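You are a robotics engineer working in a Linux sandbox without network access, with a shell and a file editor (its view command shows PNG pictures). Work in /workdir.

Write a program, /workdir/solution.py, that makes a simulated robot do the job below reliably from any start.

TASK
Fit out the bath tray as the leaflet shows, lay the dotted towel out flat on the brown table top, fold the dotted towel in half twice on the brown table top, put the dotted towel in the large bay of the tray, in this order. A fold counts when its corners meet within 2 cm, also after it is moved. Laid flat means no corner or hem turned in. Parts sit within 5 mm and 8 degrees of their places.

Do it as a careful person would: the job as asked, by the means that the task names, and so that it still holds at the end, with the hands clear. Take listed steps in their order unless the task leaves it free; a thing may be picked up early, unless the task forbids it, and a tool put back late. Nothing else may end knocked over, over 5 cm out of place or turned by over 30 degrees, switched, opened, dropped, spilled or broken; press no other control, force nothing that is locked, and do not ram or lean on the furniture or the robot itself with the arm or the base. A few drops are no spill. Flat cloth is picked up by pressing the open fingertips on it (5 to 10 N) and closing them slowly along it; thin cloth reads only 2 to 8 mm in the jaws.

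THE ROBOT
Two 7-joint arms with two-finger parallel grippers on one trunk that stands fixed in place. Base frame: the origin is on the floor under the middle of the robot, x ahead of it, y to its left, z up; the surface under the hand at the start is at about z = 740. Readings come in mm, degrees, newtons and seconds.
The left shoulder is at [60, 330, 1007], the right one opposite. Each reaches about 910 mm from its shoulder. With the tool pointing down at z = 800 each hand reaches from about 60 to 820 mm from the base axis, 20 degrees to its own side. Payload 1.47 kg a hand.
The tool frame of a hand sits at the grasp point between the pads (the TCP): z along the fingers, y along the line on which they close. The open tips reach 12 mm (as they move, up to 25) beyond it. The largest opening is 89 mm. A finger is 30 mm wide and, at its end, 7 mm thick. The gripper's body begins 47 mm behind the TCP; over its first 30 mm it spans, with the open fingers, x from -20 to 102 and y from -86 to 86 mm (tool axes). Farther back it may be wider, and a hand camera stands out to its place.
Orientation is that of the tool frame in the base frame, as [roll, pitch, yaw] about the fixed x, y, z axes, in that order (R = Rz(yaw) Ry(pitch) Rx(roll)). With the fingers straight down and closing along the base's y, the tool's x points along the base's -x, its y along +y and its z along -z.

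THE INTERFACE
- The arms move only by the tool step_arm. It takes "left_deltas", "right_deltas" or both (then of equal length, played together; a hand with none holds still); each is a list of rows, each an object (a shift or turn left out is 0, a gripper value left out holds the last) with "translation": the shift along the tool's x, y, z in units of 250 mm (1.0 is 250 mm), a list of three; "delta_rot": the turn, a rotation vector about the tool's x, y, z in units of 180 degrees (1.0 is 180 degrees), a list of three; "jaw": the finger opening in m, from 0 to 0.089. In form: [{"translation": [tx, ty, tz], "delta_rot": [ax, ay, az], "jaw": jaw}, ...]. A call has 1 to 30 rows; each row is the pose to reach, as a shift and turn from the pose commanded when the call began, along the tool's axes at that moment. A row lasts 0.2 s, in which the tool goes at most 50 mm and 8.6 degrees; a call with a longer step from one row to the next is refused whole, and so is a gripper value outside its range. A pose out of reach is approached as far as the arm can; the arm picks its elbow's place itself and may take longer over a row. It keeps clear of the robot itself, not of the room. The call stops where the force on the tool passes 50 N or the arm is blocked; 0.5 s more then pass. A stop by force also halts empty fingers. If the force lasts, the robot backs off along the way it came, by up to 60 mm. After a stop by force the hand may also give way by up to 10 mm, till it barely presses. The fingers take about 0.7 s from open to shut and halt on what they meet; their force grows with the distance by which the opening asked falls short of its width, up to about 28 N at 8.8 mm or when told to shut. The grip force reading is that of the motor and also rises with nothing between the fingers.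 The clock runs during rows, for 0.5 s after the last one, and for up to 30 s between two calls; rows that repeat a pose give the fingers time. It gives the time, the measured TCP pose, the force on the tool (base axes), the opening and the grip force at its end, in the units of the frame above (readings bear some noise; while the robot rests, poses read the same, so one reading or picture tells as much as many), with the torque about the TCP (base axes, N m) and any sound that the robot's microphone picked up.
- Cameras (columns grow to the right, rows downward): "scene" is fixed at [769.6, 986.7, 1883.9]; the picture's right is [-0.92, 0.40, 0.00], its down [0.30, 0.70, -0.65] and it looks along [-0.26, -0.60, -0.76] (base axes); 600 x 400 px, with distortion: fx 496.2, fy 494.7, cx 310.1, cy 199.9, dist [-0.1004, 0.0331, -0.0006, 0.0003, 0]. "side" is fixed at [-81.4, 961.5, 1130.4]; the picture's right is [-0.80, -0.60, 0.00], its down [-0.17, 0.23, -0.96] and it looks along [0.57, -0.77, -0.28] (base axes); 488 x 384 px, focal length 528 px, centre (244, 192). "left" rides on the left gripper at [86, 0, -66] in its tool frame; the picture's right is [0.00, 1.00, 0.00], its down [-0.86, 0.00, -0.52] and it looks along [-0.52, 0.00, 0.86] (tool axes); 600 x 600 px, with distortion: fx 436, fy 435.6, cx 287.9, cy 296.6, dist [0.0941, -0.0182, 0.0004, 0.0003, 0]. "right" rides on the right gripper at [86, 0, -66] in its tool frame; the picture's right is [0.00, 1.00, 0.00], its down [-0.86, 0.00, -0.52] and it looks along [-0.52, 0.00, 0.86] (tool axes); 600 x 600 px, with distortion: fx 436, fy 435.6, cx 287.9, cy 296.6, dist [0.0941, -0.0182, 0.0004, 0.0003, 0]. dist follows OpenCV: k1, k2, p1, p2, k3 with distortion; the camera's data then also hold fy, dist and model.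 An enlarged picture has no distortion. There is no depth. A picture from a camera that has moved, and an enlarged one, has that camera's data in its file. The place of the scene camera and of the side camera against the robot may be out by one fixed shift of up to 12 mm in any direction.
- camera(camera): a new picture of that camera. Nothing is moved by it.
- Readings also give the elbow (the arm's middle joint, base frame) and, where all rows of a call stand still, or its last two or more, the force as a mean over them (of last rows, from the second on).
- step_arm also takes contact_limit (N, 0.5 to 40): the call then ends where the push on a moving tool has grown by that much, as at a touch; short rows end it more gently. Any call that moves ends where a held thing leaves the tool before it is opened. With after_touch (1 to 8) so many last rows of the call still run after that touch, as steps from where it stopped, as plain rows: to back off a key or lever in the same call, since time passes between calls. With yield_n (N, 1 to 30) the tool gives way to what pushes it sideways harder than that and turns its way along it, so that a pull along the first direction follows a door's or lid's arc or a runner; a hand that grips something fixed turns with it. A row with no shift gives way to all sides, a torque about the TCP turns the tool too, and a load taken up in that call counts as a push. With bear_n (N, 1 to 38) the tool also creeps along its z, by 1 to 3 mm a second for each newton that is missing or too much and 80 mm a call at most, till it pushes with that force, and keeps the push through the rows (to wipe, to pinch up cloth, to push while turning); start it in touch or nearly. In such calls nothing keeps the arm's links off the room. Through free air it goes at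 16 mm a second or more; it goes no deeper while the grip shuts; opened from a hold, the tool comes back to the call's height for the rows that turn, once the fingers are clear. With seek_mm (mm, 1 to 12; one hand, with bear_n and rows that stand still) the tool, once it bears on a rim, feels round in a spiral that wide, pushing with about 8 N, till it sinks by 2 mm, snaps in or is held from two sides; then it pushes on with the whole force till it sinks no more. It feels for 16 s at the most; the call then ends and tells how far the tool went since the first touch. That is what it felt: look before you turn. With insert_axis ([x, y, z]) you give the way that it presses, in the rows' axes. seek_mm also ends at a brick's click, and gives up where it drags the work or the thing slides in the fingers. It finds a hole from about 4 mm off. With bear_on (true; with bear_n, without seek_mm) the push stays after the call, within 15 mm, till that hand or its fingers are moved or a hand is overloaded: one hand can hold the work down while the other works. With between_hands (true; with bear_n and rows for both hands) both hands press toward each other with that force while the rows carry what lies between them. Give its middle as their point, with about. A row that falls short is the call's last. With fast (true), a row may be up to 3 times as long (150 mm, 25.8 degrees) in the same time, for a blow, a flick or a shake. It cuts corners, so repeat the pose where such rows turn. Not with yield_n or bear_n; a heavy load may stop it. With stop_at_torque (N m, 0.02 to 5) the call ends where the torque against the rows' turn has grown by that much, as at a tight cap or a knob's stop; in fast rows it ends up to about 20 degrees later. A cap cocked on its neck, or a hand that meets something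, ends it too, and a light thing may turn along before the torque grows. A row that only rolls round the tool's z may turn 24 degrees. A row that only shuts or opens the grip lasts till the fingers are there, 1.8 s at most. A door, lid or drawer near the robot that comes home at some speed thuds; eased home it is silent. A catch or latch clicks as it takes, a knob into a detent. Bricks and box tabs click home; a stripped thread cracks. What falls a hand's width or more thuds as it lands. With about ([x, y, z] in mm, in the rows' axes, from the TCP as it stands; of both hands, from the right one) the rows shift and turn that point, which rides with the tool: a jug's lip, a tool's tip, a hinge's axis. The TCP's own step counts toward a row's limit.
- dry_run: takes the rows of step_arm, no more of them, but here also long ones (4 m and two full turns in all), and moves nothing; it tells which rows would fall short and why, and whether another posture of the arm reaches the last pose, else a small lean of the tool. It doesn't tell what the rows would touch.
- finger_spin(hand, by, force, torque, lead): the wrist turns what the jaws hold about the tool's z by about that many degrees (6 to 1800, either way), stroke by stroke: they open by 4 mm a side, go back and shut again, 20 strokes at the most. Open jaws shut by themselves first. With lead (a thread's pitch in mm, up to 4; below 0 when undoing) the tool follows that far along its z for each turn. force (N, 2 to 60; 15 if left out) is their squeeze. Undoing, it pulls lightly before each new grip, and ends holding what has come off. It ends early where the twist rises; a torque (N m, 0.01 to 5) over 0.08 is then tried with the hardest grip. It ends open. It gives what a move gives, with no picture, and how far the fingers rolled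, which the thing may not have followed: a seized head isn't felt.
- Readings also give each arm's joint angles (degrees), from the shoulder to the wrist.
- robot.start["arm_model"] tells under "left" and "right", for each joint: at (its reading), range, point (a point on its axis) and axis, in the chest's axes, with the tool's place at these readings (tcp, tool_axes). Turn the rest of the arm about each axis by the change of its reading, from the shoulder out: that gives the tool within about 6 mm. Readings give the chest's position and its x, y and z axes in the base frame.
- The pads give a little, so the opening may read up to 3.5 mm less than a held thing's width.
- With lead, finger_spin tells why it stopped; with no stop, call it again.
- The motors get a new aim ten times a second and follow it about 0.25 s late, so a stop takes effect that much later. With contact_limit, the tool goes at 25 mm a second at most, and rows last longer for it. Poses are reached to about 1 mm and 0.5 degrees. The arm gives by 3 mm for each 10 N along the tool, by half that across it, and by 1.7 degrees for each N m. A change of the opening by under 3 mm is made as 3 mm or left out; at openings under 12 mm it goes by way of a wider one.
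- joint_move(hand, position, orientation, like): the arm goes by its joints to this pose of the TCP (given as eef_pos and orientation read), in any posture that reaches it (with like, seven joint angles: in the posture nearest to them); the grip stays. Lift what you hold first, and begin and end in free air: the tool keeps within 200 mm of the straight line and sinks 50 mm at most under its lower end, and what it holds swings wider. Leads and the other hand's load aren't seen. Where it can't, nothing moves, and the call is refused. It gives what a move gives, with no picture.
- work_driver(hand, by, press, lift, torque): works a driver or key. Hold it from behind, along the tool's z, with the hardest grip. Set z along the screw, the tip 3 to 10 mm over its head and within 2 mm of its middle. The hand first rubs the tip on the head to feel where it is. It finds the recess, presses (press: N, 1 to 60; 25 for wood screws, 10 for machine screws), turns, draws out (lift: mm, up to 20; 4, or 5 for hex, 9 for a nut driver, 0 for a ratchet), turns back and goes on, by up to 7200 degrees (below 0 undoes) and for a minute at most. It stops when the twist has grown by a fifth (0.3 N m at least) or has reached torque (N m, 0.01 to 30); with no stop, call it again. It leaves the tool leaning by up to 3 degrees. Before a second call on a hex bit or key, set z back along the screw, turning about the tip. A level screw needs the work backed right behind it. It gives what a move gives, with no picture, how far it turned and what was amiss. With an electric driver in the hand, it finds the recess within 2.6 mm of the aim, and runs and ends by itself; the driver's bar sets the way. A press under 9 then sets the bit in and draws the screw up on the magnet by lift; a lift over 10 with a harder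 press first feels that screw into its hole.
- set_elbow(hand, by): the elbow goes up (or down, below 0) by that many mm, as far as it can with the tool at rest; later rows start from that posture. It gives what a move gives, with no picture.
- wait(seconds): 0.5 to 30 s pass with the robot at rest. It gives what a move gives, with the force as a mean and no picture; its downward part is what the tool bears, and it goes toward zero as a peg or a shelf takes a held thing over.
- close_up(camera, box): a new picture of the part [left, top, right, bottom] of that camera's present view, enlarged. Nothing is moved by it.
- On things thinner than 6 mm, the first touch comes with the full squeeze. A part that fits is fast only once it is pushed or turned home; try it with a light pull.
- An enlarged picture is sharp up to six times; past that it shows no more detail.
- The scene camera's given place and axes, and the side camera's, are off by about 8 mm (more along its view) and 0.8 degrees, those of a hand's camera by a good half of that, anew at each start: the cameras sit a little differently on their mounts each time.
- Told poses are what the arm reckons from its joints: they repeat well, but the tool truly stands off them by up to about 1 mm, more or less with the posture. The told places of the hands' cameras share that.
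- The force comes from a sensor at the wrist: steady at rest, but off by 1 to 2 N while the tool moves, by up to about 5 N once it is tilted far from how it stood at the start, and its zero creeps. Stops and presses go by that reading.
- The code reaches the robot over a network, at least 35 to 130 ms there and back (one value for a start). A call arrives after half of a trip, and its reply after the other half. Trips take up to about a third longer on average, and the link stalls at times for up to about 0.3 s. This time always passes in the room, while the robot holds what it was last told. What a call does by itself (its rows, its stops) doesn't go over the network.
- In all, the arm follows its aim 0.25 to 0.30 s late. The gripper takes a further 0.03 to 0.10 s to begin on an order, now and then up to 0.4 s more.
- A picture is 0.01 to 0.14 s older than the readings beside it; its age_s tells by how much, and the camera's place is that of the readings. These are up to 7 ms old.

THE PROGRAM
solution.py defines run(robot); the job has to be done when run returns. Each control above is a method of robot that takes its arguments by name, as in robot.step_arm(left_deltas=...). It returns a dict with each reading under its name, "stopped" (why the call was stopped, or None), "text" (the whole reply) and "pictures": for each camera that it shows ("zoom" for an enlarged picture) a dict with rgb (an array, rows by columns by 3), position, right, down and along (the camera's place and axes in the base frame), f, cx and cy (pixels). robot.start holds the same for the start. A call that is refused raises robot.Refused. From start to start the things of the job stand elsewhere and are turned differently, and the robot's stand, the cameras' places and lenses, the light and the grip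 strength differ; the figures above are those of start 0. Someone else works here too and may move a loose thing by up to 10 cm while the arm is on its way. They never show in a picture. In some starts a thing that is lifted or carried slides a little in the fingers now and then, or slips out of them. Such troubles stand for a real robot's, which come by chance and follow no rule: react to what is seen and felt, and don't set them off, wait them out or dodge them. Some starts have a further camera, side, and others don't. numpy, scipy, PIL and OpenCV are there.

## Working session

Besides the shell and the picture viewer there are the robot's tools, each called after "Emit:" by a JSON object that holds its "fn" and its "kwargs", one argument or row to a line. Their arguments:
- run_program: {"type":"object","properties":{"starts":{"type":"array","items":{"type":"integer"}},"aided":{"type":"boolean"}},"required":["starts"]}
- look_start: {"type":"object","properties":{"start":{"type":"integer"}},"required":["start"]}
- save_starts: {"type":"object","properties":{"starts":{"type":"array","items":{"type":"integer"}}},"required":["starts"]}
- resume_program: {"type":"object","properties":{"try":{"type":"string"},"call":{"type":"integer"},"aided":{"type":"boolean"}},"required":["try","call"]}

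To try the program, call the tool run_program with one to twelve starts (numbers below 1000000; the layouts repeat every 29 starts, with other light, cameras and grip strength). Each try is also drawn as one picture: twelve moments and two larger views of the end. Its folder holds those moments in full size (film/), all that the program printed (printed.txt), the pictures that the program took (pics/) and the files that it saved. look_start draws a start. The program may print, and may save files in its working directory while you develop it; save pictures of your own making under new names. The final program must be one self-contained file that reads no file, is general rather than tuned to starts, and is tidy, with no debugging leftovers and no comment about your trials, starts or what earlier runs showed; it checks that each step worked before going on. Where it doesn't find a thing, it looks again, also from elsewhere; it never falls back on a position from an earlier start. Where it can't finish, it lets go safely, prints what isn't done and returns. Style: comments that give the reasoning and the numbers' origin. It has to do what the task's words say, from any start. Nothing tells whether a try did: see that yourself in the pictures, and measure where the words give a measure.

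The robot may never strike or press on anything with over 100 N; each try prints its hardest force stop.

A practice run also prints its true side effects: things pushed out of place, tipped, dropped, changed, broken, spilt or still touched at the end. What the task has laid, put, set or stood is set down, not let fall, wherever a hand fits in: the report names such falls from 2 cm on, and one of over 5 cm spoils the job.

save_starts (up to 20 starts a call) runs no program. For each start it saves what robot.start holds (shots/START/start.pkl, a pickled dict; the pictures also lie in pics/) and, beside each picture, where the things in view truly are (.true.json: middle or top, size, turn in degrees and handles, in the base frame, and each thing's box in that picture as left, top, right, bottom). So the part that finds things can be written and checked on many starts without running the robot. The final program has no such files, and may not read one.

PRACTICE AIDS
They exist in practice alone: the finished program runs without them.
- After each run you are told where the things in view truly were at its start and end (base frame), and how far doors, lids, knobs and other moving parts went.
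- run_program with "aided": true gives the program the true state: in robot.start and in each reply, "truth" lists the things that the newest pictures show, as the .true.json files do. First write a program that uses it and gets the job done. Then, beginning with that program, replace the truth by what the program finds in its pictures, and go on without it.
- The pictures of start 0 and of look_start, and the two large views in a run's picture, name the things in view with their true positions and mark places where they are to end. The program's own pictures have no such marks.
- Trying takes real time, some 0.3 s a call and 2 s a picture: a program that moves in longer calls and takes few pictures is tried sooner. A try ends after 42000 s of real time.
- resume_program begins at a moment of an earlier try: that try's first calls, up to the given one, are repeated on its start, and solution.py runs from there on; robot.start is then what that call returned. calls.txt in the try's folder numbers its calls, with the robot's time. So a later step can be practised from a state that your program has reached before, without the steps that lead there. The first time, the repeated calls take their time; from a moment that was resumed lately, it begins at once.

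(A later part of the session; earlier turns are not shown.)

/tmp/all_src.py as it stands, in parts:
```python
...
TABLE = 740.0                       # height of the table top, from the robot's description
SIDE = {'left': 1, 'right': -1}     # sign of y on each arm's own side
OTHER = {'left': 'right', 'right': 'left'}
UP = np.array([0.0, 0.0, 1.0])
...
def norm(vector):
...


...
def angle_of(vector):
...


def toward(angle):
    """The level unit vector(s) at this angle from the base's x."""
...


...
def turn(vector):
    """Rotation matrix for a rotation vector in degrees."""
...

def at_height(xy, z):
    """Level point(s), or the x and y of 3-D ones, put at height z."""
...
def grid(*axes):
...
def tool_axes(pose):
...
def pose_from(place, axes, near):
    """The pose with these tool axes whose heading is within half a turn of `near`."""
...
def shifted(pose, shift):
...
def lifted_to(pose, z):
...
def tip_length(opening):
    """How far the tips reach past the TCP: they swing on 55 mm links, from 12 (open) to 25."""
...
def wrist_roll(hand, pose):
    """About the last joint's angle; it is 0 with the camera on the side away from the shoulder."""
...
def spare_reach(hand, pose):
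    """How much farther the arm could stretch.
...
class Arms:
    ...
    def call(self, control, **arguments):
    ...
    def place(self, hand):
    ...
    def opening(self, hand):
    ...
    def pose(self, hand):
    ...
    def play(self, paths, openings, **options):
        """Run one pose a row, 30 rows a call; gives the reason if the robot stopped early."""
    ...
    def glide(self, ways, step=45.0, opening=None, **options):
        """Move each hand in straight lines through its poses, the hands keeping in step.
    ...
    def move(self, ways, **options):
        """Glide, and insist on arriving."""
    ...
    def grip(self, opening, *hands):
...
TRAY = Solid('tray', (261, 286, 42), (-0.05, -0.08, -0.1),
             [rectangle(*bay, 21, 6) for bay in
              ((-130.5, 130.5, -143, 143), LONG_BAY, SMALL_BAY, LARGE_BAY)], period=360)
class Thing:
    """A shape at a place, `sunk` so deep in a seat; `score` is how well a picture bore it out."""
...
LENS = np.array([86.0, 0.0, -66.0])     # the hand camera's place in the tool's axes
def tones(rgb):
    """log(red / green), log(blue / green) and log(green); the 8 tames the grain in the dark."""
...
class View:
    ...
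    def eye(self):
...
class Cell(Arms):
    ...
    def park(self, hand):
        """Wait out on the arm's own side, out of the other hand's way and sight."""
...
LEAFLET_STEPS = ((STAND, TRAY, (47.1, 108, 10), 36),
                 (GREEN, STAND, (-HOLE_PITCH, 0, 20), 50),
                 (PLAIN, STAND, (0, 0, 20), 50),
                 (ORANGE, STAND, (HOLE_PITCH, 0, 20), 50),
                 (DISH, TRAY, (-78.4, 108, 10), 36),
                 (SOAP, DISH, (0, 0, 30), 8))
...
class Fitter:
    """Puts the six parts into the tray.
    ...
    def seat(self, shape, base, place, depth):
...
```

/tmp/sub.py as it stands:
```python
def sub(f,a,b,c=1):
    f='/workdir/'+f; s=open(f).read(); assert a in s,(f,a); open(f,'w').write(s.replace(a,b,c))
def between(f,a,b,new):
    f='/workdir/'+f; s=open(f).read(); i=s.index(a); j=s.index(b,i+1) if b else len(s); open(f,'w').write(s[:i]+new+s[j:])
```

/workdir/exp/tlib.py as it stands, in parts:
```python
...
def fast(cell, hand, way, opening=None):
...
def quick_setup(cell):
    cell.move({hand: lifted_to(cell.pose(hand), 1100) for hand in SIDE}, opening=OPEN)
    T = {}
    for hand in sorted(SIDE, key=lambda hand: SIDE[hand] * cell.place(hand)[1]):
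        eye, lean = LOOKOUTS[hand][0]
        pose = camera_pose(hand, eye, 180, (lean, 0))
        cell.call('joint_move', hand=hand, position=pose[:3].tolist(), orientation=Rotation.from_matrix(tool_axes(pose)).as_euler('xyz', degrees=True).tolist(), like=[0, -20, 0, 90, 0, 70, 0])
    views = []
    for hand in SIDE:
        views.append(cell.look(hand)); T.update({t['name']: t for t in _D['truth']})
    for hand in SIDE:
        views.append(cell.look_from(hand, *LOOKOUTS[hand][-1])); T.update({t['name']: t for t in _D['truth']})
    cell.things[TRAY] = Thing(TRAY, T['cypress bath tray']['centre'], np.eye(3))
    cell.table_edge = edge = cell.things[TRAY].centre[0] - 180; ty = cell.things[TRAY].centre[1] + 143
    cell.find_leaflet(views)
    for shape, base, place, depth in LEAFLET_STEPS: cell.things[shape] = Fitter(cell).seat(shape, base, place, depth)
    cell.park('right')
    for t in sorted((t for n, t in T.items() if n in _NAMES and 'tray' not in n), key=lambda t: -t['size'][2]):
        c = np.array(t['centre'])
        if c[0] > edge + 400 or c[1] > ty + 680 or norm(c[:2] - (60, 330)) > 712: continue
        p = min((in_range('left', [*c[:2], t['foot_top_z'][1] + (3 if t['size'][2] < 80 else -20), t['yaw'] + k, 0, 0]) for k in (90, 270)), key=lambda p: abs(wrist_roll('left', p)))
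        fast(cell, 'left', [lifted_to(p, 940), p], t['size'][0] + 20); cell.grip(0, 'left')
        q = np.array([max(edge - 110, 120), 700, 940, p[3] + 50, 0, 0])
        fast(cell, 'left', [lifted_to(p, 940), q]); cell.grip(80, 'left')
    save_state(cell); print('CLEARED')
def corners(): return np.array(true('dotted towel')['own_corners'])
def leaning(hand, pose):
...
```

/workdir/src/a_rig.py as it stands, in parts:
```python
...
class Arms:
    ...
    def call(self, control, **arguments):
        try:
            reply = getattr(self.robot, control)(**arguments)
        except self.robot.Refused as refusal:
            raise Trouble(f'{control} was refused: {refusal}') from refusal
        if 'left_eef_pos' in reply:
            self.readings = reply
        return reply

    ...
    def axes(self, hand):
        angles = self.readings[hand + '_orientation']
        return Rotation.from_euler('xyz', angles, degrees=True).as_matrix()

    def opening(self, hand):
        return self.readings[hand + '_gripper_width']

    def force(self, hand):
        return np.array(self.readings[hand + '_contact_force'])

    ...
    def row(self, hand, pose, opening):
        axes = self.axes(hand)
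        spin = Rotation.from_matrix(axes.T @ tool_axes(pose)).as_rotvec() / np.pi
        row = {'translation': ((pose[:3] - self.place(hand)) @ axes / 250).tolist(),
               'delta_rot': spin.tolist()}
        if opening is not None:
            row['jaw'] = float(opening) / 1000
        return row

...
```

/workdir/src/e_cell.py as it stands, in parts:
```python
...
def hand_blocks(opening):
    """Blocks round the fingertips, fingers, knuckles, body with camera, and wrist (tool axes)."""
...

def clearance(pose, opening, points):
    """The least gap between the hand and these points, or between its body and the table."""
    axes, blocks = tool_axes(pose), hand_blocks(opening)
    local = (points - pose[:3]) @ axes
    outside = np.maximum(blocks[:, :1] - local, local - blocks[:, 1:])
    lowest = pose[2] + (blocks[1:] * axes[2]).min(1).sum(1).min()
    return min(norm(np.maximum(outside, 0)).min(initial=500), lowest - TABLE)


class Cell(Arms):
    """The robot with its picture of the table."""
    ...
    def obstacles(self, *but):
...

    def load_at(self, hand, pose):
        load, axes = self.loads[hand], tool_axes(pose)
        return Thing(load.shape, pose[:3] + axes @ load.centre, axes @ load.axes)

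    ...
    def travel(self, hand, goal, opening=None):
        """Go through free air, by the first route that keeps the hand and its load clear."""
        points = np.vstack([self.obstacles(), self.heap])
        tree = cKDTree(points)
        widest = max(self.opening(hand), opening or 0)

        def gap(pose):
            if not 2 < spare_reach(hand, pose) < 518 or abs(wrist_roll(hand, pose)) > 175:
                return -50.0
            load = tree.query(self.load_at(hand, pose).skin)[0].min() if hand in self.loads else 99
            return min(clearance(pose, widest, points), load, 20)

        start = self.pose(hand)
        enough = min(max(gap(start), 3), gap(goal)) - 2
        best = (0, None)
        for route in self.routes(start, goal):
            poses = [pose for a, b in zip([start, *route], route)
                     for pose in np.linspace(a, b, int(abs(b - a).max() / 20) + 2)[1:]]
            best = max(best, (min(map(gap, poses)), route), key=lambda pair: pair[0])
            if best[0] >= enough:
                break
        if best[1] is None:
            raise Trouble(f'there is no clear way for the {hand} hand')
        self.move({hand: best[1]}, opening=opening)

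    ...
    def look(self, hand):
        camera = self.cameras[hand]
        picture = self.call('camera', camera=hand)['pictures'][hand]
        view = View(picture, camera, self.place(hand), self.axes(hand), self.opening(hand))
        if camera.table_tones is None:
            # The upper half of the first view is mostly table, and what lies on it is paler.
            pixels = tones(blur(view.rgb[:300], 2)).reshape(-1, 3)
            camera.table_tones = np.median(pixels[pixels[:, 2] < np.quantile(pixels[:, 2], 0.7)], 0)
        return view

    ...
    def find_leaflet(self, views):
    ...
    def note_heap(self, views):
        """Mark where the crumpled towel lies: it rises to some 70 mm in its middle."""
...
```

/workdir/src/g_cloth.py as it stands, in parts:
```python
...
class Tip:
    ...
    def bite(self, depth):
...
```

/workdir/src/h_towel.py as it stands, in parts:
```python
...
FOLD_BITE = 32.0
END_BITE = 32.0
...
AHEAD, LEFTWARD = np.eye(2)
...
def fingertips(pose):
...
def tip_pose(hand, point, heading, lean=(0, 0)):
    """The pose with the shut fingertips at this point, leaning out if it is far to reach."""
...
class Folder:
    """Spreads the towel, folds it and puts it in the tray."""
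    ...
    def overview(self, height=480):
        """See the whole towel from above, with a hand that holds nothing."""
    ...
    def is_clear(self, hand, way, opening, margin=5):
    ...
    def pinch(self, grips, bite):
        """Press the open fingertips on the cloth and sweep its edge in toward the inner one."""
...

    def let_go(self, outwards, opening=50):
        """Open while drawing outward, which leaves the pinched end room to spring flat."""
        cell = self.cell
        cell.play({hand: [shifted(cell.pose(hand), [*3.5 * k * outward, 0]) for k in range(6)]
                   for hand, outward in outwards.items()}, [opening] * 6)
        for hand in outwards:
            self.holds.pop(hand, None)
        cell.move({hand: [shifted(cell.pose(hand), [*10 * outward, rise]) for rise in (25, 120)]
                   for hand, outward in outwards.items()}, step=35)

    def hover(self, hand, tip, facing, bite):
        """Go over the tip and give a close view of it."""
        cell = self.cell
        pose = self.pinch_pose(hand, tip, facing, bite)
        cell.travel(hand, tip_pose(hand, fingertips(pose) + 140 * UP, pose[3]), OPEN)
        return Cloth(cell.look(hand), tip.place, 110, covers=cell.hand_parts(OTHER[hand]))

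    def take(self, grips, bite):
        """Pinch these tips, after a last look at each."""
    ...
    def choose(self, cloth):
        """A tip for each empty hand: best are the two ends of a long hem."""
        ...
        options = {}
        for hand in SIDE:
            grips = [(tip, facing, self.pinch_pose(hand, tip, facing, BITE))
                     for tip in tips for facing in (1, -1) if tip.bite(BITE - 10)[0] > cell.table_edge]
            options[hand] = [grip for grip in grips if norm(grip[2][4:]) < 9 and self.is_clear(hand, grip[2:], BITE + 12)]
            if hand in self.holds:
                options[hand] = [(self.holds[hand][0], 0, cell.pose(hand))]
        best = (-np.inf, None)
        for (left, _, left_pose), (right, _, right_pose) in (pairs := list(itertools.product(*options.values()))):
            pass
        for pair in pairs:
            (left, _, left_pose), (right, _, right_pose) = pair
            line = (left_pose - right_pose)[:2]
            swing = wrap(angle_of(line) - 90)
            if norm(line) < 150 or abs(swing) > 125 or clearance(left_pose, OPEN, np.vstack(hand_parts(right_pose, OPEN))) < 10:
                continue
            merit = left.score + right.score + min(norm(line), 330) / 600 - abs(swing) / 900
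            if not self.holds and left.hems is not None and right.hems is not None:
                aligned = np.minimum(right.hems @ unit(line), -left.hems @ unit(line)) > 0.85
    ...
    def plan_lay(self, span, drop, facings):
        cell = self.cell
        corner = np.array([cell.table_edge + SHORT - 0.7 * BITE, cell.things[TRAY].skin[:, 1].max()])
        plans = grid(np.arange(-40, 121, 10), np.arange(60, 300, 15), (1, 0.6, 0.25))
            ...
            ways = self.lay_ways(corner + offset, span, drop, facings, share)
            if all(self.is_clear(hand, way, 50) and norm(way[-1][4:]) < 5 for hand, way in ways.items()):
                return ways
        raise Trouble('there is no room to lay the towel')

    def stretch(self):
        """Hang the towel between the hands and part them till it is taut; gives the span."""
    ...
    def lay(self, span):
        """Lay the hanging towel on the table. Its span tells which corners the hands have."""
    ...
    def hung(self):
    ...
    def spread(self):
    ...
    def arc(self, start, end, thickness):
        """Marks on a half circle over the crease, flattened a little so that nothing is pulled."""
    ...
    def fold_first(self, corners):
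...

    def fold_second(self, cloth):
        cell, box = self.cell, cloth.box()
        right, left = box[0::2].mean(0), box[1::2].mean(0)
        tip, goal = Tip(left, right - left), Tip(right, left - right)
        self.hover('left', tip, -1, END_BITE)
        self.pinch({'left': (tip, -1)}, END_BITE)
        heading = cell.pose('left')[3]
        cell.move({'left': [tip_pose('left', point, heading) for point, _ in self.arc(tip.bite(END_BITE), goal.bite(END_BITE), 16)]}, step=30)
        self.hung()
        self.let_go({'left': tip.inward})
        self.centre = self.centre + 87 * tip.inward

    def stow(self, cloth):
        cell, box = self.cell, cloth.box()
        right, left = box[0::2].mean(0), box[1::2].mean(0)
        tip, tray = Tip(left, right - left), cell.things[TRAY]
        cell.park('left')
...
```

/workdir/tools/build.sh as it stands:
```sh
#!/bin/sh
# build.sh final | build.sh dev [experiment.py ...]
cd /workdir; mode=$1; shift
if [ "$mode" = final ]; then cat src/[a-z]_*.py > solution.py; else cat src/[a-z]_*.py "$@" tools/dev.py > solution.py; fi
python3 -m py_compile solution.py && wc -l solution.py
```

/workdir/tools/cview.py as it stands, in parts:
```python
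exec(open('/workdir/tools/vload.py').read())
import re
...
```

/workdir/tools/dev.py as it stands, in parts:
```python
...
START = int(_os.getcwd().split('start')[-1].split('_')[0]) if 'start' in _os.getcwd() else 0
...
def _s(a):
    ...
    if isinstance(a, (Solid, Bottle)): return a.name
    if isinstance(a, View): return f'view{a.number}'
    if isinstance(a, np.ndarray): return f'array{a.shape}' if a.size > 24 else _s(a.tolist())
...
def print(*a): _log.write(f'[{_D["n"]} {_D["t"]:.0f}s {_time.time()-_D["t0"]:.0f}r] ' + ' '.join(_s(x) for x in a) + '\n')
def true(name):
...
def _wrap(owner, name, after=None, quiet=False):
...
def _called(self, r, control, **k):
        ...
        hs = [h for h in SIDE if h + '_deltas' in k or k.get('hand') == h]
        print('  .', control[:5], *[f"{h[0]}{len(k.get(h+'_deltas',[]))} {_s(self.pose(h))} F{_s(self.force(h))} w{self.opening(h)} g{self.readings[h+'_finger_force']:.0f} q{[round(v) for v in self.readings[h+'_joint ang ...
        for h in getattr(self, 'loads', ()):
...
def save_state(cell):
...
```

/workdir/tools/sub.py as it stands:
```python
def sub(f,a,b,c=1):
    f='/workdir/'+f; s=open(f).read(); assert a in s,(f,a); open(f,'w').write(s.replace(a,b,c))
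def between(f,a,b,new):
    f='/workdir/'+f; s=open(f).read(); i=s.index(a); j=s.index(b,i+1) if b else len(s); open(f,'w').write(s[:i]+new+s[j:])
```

```bash
cd /workdir; python3 - <<'E'
exec(open('/workdir/tools/sub.py').read())
f='src/h_towel.py'
sub(f,"""        for (left, _, left_pose), (right, _, right_pose) in (pairs := list(itertools.product(*options.values()))):
            pass
        for pair in pairs:""","""        for pair in itertools.product(*options.values()):""")
f='src/e_cell.py'
sub(f,'''def clearance(pose, opening, points):''','''def hand_parts(pose, opening):
    """Points all over each of those blocks."""
    return [pose[:3] + grid(*np.linspace(low, high, 6).T) @ tool_axes(pose).T
            for low, high in hand_blocks(opening)]


def clearance(pose, opening, points):''')
sub(f,'''    def load_at(self, hand, pose):''','''    def hand_parts(self, hand):
        return hand_parts(self.pose(hand), self.opening(hand))

    def load_at(self, hand, pose):''')
sub(f,'''        points = np.vstack([self.obstacles(), self.heap])
        tree = cKDTree(points)''','''        points = np.vstack([self.obstacles(), self.heap, *self.hand_parts(OTHER[hand])])
        tree = cKDTree(points)''')
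sub(f,'''        points = np.vstack([self.obstacles(), self.heap])
        changes''','''        points = np.vstack([self.obstacles(), self.heap, *self.hand_parts(OTHER[hand])])
        changes''')
s=open('/workdir/exp/tlib.py').read()
s=s[:s.index('def corners()')]
s=s.replace("fast(cell, 'left', [lifted_to(p, 940), p], t['size'][0] + 20); cell.grip(0, 'left')","fast(cell, 'left', [lifted_to(p, 940), shifted(p, (55 if t['size'][2] > 80 else 32) * UP)], t['size'][0] + 24); cell.glide({'left': p}, step=12, contact_limit=10); cell.grip(0, 'left')")
s=s.replace("    cell.find_leaflet(views)\n","    cell.find_leaflet(views); cell.note_heap(views)\n")
s=s.replace("c[1] > ty + 680","c[1] > ty + 640")
open('/workdir/exp/quick.py','w').write(s)
sub('tools/dev.py','#HOOKS','''def _tw():
    t = true('dotted towel'); return f"{_s(np.array(t['own_corners']).astype(int))} open {t['lies_open']} top {t.get('top_z')} " + str({k: v for k, v in t.items() if k not in ('name', 'centre', 'corners', 'own_corners', 'lies_open', 'top_z', 'box')} or '') if t else ''
_wrap(Folder, 'overview', lambda s, r, *a: print('TOP', _D.get('tag', 'spread'), r.plan.view, f'area {r.area / 98000:.3f}', _tw(), 'corners', r.corners()), True)
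_wrap(Folder, 'pinch', lambda s, r, *a: print('PINCHED', {h: s.cell.opening(h) for h in s.holds}))
_wrap(Folder, 'stretch', lambda s, r: print('STRETCHED', r, {h: s.cell.opening(h) for h in s.holds}), True)
_wrap(Folder, 'spread', lambda s, r: (save_state(s.cell), print('FLAT', r)), True)
for _n in ('take', 'let_go', 'recover'): _wrap(Folder, _n)
#HOOKS''')
sub('tools/dev.py',"    if isinstance(a, View):","    if isinstance(a, Tip): return f'<{\"pt\" if a.hems is None else \"C\" + \"-+\"[int(np.linalg.det(a.hems) > 0)]} {a.place[0]:.0f},{a.place[1]:.0f} a{angle_of(a.inward):.0f} s{a.score:.2f} f{a.free:.1f}>'\n    if isinstance(a, View):")
E
cat > exp/t2.py <<'E'
def _hung(self):
    for h in self.holds: self.cell.look(h)
    self.cell.call('camera', camera='side' if 'side' in self.cell.robot.start['pictures'] else 'scene')
Folder.hung = _hung
def run(robot):
    global BITE, FOLD_BITE, END_BITE
    cell = Cell(robot); quick_setup(cell)
    BITE = (32, 26, 38)[START % 3]; FOLD_BITE = (32, 24)[START % 2]; END_BITE = (30, 38)[START // 2 % 2]
    f = Folder(cell)
    c = f.spread(); f.fold_first(c); _D['tag'] = 'fold1'
    f.fold_second(f.overview(420)); _D['tag'] = 'fold2'
    f.stow(f.overview(330)); print('TOP stowed view%d' % (_D['views'] - 1), _tw())
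E
cat > tools/mock.py <<'E'
"""kinematic stand-in for the robot: catches coding errors and infeasible plans before a long run"""
exec(open('/workdir/tools/vload.py').read())
class Mock:
    class Refused(Exception): pass
    def __init__(s, edge, ty):
        s.p={'left':np.array([460,270,1031,180,0,0.]),'right':np.array([460,-270,1031,-180,0,0.])}; s.w={h:88.7 for h in SIDE}; s.t=0; s.n=0
        s.towel=(np.array([edge+175,ty+260]),3,(280,350)); s.spans=[]; s.log=[]
        s.start=s.reply(); s.start['pictures']={}
    def reply(s,stopped=None):
        r={'stopped':stopped,'time_s':s.t,'text':''}
        for h,p in s.p.items():
            r.update({h+'_eef_pos':p[:3].tolist(),h+'_orientation':Rotation.from_matrix(tool_axes(p)).as_euler('xyz',degrees=True).tolist(),h+'_gripper_width':s.w[h],h+'_contact_force':[0,0,3],h+'_finger_force':0,h+'_joint angles':[0]*6+[wrist_roll(h,p)]})
        return r
    def step_arm(s,contact_limit=None,**k):
        base={h:s.p[h].copy() for h in SIDE if h+'_deltas' in k}; s.t+=.6; s.n+=1
        for i in range(len(k[next(iter(base))+'_deltas'])):
            s.t+=.2
            for h,b in base.items():
                row=k[h+'_deltas'][i]; A=tool_axes(b)
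                q=pose_from(b[:3]+A@np.array(row.get('translation',[0,0,0]))*250,A@turn(np.array(row.get('delta_rot',[0,0,0]))*180),s.p[h][3])
                ang=np.degrees(Rotation.from_matrix(tool_axes(q)@tool_axes(s.p[h]).T).magnitude())
                if norm((q-s.p[h])[:3])>50*(1+2*k.get('fast',0)) or ang>8.6*(1+2*k.get('fast',0)): raise s.Refused(f'row {i} too long')
                if not 0<spare_reach(h,q)<520 or abs(wrist_roll(h,q))>172: s.log.append(f'call {s.n} {h} {q.round()} spare {spare_reach(h,q):.0f} roll {wrist_roll(h,q):.0f}')
                s.p[h]=q
                if 'jaw' in row: s.w[h]=max(row['jaw']*1000,2.5)
            g=clearance(s.p['left'],s.w['left'],np.vstack(hand_parts(s.p['right'],s.w['right'])))
            if g<8: s.log.append(f'call {s.n} hands {g:.0f}')
            for h in base:
                g=clearance(s.p[h],s.w[h],s.cell.obstacles())
                if g<2: s.log.append(f'call {s.n} {h} {s.p[h].round()} gap {g:.0f}')
            if contact_limit and len(base)==2 and s.spans and norm((s.p['left']-s.p['right'])[:3])>s.spans[0]: s.spans.pop(0); return s.reply('touch')
            if contact_limit and any(s.p[h][2]-tip_length(s.w[h])<TABLE+2 for h in base): return s.reply('touch')
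        return s.reply()
    def wait(s,seconds): return s.reply()
    def camera(s,camera):
        p=s.p[camera]; A=tool_axes(p); pic=dict(position=p[:3]+A@LENS,right=A@[0,1,0],down=A@[-.857,0,-.515],along=A@[-.515,0,.857],f=436,cx=300,cy=300)
        x,y=np.meshgrid(*[(np.arange(1200)+.5-600)/872]*2); d=x[...,None]*pic['right']+y[...,None]*pic['down']+pic['along']
        P=(pic['position']+d*((743-pic['position'][2])/np.minimum(d[...,2:],-.01)))[...,:2]-s.towel[0]
        v=P@toward(s.towel[1])+s.towel[2][0]/2; u=P@toward(s.towel[1]+90)+s.towel[2][1]/2
        inside=(u>0)&(v>0)&(v<s.towel[2][0])&(u<s.towel[2][1]); odd=u//14%2
        dot=(np.hypot(u%14-7,(v+7*odd)%14-7)<3.3)&(v>3.5)&(v<s.towel[2][0]-3.5)
        im=np.where(inside[...,None],np.where(dot[...,None],[30,45,95],[235,230,215]),[130,92,70]).astype(np.uint8)
        pic['rgb']=cv2.GaussianBlur(cv2.resize(im,(600,600),interpolation=cv2.INTER_AREA),(0,0),.6)
        r=s.reply(); r['pictures']={camera:pic}; return r
def mock_cell(edge,ty,footR,footL):
    r=Mock(edge,ty); c=r.cell=Cell(r); c.table_edge=edge; c.things[TRAY]=Thing(TRAY,[edge+180,ty-143,761],np.eye(3))
    for st in LEAFLET_STEPS: c.things[st[0]]=Fitter(c).seat(*st)
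    a,b=np.add(footR,[edge,ty]),np.add(footL,[edge,ty]); sh,ac=grid(np.linspace(0,1,22),np.linspace(-212,212,30)).T
    c.leaflet=np.vstack([np.stack([sh*155,ac,sh*265],1),np.stack([sh*193,ac,0*sh],1)])@turn(UP*(angle_of(b-a)-90)).T+at_height((a+b)/2,TABLE)
    c.heap=at_height([r.towel[0]],760)
    for cam in c.cameras.values(): cam.table_tones=tones(np.array([130,92,70.]))
    return r,c
CASES=[(295,-107,(360,-164),(389,255)),(195,-107,(437,-9),(415,411)),(395,-307,(427,-147),(390,272)),(395,-157,(327,-175),(364,244)),(395,-107,(350,-100),(330,320)),(245,-257,(383,-88),(361,332)),(245,-157,(404,-156),(331,257))]
E
cat > /tmp/a.py <<'E'
exec(open('/workdir/tools/mock.py').read())
import traceback
for case in CASES:
    r,c=mock_cell(*case); f=Folder(c); t0=time.time(); print('##',case)
    try:
        r.spans=[385,240,310]
        for k in range(3):
            f.holds={}
            f.take(f.choose(f.overview()),BITE); sp=f.stretch(); f.lay(sp); print(' laid',round(sp),(f.centre-case[:2]).round(),c.pose('right').round(),c.pose('left').round())
            for h in list(f.holds): f.let_go({h:AHEAD})
        cs=f.spread(); f.fold_first(cs); r.towel=(r.towel[0]+[70,0],3,(140,350))
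        f.fold_second(f.overview(420)); r.towel=(r.towel[0]-[0,87],3,(140,175))
        f.stow(f.overview(330))
    except Exception: traceback.print_exc(limit=-2)
    seen={}; [seen.setdefault(l.split()[1],l) for l in r.log]; print('\n'.join(seen.values())); print(' sim',round(r.t),'cpu',round(time.time()-t0))
E
python3 /tmp/a.py 2>&1 | cut -c1-170
```

```text
## (295, -107, (360, -164), (389, 255))
 laid 392 [183. 295.] [ 593.   -2.  771. -180.    0.   -0.] [593. 406. 891. 180.  -0.  -0.]
 laid 289 [183. 244.] [ 612.  -21.  891. -301.    0.   -0.] [612. 295. 891. 121.  -0.  -0.]
 laid 318 [183. 258.] [ 612.  -21.  891. -301.    0.   -0.] [612. 323. 891. 121.  -0.  -0.]
call 80 right [ 441. -280.  799.  -90.    0.    0.] gap 0
call 81 right [ 427. -280.  784.  -90.   -0.    0.] gap 0
 sim 205 cpu 8
## (195, -107, (437, -9), (415, 411))
 laid 392 [183. 295.] [ 493.   -2.  771. -180.    0.   -0.] [493. 406. 891. 180.  -0.  -0.]
 laid 289 [183. 244.] [ 512.  -21.  891. -135.    0.   -0.] [512. 295. 891. 135.  -0.  -0.]
 laid 317 [183. 258.] [ 512.  -21.  891. -135.    0.   -0.] [512. 323. 891. 135.  -0.  -0.]
call 53 left [229. 314. 826.  48.  -0.  -0.] spare 535 roll -126
call 55 left [229. 314. 783.  48.   0.  -0.] spare 553 roll -126
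call 56 left [229. 314. 762.  48.   0.  -0.] spare 556 roll -126
call 57 left [245. 299. 776.  48.   0.  -0.] spare 536 roll -122
call 79 right [ 341. -280.  799.  -90.    0.    0.] gap 0
call 80 right [ 327. -280.  784.  -90.   -0.    0.] gap 0
 sim 193 cpu 7
## (395, -307, (427, -147), (390, 272))
 laid 392 [183. 295.] [ 693. -202.  771. -180.    0.   -0.] [693. 206. 891. 180.  -0.  -0.]
 laid 289 [183. 244.] [ 712. -221.  891. -135.    0.   -0.] [712.  95. 891. 135.  -0.  -0.]
 laid 317 [183. 258.] [ 712. -221.  891. -135.    0.   -0.] [712. 123. 891. 135.  -0.  -0.]
call 70 left [ 643. -213.  836.  183.   13.  -12.] spare -0 roll 46
call 79 right [ 541. -480.  799.  -90.    0.   -0.] gap 0
call 80 right [ 527. -480.  784.  -90.   -0.    0.] gap 0
 sim 191 cpu 6
## (395, -157, (327, -175), (364, 244))
 laid 392 [163. 295.] [ 673.  -52.  771. -180.    0.   -0.] [673. 356. 891. 180.  -0.  -0.]
 laid 289 [163. 244.] [ 692.  -71.  891. -135.    0.    0.] [692. 245. 891. 315.   0.   0.]
 laid 318 [163. 258.] [ 692.  -71.  891. -135.    0.   -0.] [692. 273. 891. 315.   0.   0.]
call 16 right [ 690.  -52.  771. -180.    0.    0.] gap 2
call 59 right [ 708.  -55.  774. -118.    0.    0.] gap 1
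call 70 left [649. -68. 900. 183.   0.  -0.] spare -1 roll 37
call 79 right [ 541. -330.  799.  -90.    0.    0.] gap 0
call 80 right [ 527. -330.  784.  -90.   -0.    0.] gap 0
 sim 210 cpu 7
## (395, -107, (350, -100), (330, 320))
 laid 392 [162. 340.] [ 672.   43.  771. -180.    2.    1.] [673. 451. 891. 180.  -0.  -0.]
 laid 289 [182. 243.] [ 711.  -22.  891. -104.    2.    1.] [712. 295. 891. 284.   0.   0.]
 laid 317 [182. 258.] [ 711.  -22.  891. -104.    2.    1.] [712. 323. 891. 284.   0.   0.]
call 16 right [ 682.   43.  771. -180.    2.    1.] gap 0
call 17 right [ 699.   43.  796. -180.    2.    1.] spare -7 roll 30
call 32 right [ 704.  -15.  771. -104.    2.    1.] gap 1
call 47 right [ 704.  -15.  771. -104.    2.    1.] gap 1
call 59 right [ 705.   -3.  774. -101.    2.    1.] gap 0
call 60 right [ 715.  -12.  863. -101.    2.    1.] spare -2 roll -53
call 79 right [ 541. -280.  799.  -90.    0.    0.] gap 0
call 80 right [ 527. -280.  784.  -90.   -0.    0.] gap 0
 sim 210 cpu 10
## (245, -257, (383, -88), (361, 332))
 laid 392 [183. 295.] [ 543. -152.  771. -180.    0.   -0.] [543. 256. 891. 180.  -0.  -0.]
 laid 289 [183. 244.] [ 562. -171.  891. -135.    0.    0.] [562. 145. 891. 315.   0.   0.]
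 laid 318 [183. 258.] [ 562. -171.  891. -315.    0.   -0.] [562. 173. 891. 135.  -0.  -0.]
call 80 right [ 391. -430.  799.  -90.    0.   -0.] gap 0
call 81 right [ 377. -430.  784.  -90.   -0.    0.] gap 0
 sim 209 cpu 7
## (245, -157, (404, -156), (331, 257))
 laid 392 [173. 295.] [ 533.  -52.  771. -180.    0.   -0.] [533. 356. 891. 180.  -0.  -0.]
 laid 289 [183. 244.] [ 562.  -71.  891. -301.    0.   -0.] [562. 245. 891. 121.  -0.  -0.]
 laid 317 [183. 258.] [ 562.  -71.  891. -301.    0.   -0.] [562. 273. 891. 121.  -0.  -0.]
call 16 right [ 543.  -52.  771. -180.    0.    0.] gap 2
call 17 right [ 560.  -52.  796. -180.    0.    0.] gap 0
call 80 right [ 391. -330.  799.  -90.   -0.    0.] gap 0
call 81 right [ 377. -330.  784.  -90.   -0.    0.] gap 0
 sim 202 cpu 8
```

```bash
cd /workdir; python3 - <<'E'
exec(open('/workdir/tools/sub.py').read())
f='src/h_towel.py'
between(f,"    def let_go(self, outwards","    def hover(self",'''    def let_go(self, outwards, opening=46):
        """Open while drawing outward, which leaves the pinched end room to spring flat."""
        cell, ways = self.cell, {}
        for hand, outward in outwards.items():
            pose = cell.pose(hand)
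            for share in (1, 0.6, 0.3, 0):
                ways[hand] = [tip_pose(hand, fingertips(pose) + [*share * draw * outward, rise], pose[3], pose[4:])
                              for draw, rise in ((16, 0), (22, 25), (10, 120))]
                if all(clearance(each, opening, cell.obstacles(TRAY)) > 3 for each in ways[hand]):
                    break
        cell.play({hand: np.linspace(cell.pose(hand), way[0], 5) for hand, way in ways.items()}, [opening] * 5)
        for hand in outwards:
            self.holds.pop(hand, None)
        cell.move({hand: way[1:] for hand, way in ways.items()}, step=35)

''')
sub(f,"""            if all(self.is_clear(hand, way, 50) and norm(way[-1][4:]) < 5 for hand, way in ways.items()):""",
"""            if all(self.is_clear(hand, way, 46, 12) and norm(way[-1][4:]) < 5
                   and spare_reach(hand, shifted(way[-1], [-250, SIDE[hand] * 15, 0])) < 495 for hand, way in ways.items()):""")
between(f,"    def fold_second(self","    def stow(self",'''    def fold_second(self, cloth):
        cell, box = self.cell, cloth.box()
        right, left = box[0::2].mean(0), box[1::2].mean(0)
        tip, goal = Tip(left, right - left), Tip(right, left - right)
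        hand = 'left' if left[1] + right[1] > 0 else 'right'
        cell.park(OTHER[hand])
        self.hover(hand, tip, -1, END_BITE)
        self.pinch({hand: (tip, -1)}, END_BITE)
        heading = cell.pose(hand)[3]
        cell.move({hand: [tip_pose(hand, point, heading) for point, _ in self.arc(tip.bite(END_BITE), goal.bite(END_BITE), 16)]}, step=30)
        self.hung()
        self.let_go({hand: tip.inward})
        self.centre = self.centre + 87 * tip.inward

''')
E
cat tools/sub.py; python3 /tmp/a.py 2>&1 | cut -c1-170 | grep -v "right.*-90\..*gap"; tools/build.sh dev exp/quick.py exp/t2.py
```

```text
def sub(f,a,b,c=1):
    f='/workdir/'+f; s=open(f).read(); assert a in s,(f,a); open(f,'w').write(s.replace(a,b,c))
def between(f,a,b,new):
    f='/workdir/'+f; s=open(f).read(); i=s.index(a); j=s.index(b,i+1) if b else len(s); open(f,'w').write(s[:i]+new+s[j:])
## (295, -107, (360, -164), (389, 255))
 laid 392 [183. 295.] [ 593.   -2.  771. -180.    0.   -0.] [593. 388. 891. 180.  -0.  -0.]
 laid 289 [183. 244.] [ 600.   -9.  891. -301.    0.   -0.] [600. 282. 891. 121.  -0.  -0.]
 laid 318 [183. 258.] [ 600.   -9.  891. -301.    0.   -0.] [600. 311. 891. 121.  -0.  -0.]
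 sim 203 cpu 8
## (195, -107, (437, -9), (415, 411))
 laid 392 [183. 385.] [ 493.   88.  771. -180.    0.   -0.] [493. 478. 891. 180.  -0.  -0.]
 laid 289 [223. 214.] [ 540.  -39.  891. -135.    0.   -0.] [540. 252. 891. 135.  -0.  -0.]
 laid 317 [223. 213.] [ 540.  -54.  891. -135.    0.   -0.] [540. 266. 891. 135.  -0.  -0.]
call 55 left [228. 314. 826.  48.   0.  -0.] spare 535 roll -126
call 57 left [228. 314. 783.  48.  -0.   0.] spare 553 roll -126
call 58 left [228. 314. 762.  48.   0.  -0.] spare 556 roll -126
call 59 left [245. 299. 776.  48.  -0.   0.] spare 536 roll -122
 sim 195 cpu 12
## (395, -307, (427, -147), (390, 272))
 laid 392 [183. 295.] [ 693. -202.  771. -180.    0.   -0.] [693. 188. 891. 180.  -0.  -0.]
 laid 289 [183. 244.] [ 700. -209.  891. -135.    0.   -0.] [700.  82. 891. 135.  -0.  -0.]
 laid 317 [183. 258.] [ 700. -209.  891. -135.    0.   -0.] [700. 111. 891. 135.  -0.  -0.]
 sim 201 cpu 8
## (395, -157, (327, -175), (364, 244))
 laid 392 [163. 295.] [ 673.  -52.  771. -180.    0.   -0.] [673. 338. 891. 180.  -0.  -0.]
 laid 289 [163. 259.] [ 677.  -41.  891. -135.    0.    0.] [680. 247. 891. 315.   0.   0.]
 laid 318 [163. 273.] [ 677.  -41.  891. -135.    0.   -0.] [680. 276. 891. 315.   0.   0.]
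 sim 209 cpu 8
## (395, -107, (350, -100), (330, 320))
 laid 392 [153. 295.] [ 663.   -2.  771. -180.    0.   -0.] [663. 388. 891. 180.  -0.  -0.]
 laid 289 [173. 244.] [ 689.   -9.  891. -104.    2.    1.] [690. 282. 891. 284.   0.   0.]
 laid 318 [173. 258.] [ 689.   -9.  891. -104.    2.    1.] [690. 311. 891. 284.   0.   0.]
 sim 205 cpu 16
## (245, -257, (383, -88), (361, 332))
 laid 392 [183. 295.] [ 543. -152.  771. -180.    0.   -0.] [543. 238. 891. 180.  -0.  -0.]
 laid 289 [173. 244.] [ 540. -159.  891. -135.    0.   -0.] [540. 132. 891. 315.   0.   0.]
 laid 318 [173. 258.] [ 540. -159.  891. -135.    0.   -0.] [540. 161. 891. 315.   0.   0.]
 sim 206 cpu 8
## (245, -157, (404, -156), (331, 257))
 laid 390 [143. 414.] [ 503.   68.  771. -180.    0.   -0.] [503. 456. 891. 180.  -0.  -0.]
 laid 289 [183. 244.] [ 550.  -59.  891. -301.    0.   -0.] [550. 232. 891. 121.  -0.  -0.]
 laid 317 [183. 258.] [ 550.  -59.  891. -301.    0.   -0.] [550. 261. 891. 121.  -0.  -0.]
 sim 202 cpu 13
1888 solution.py
```

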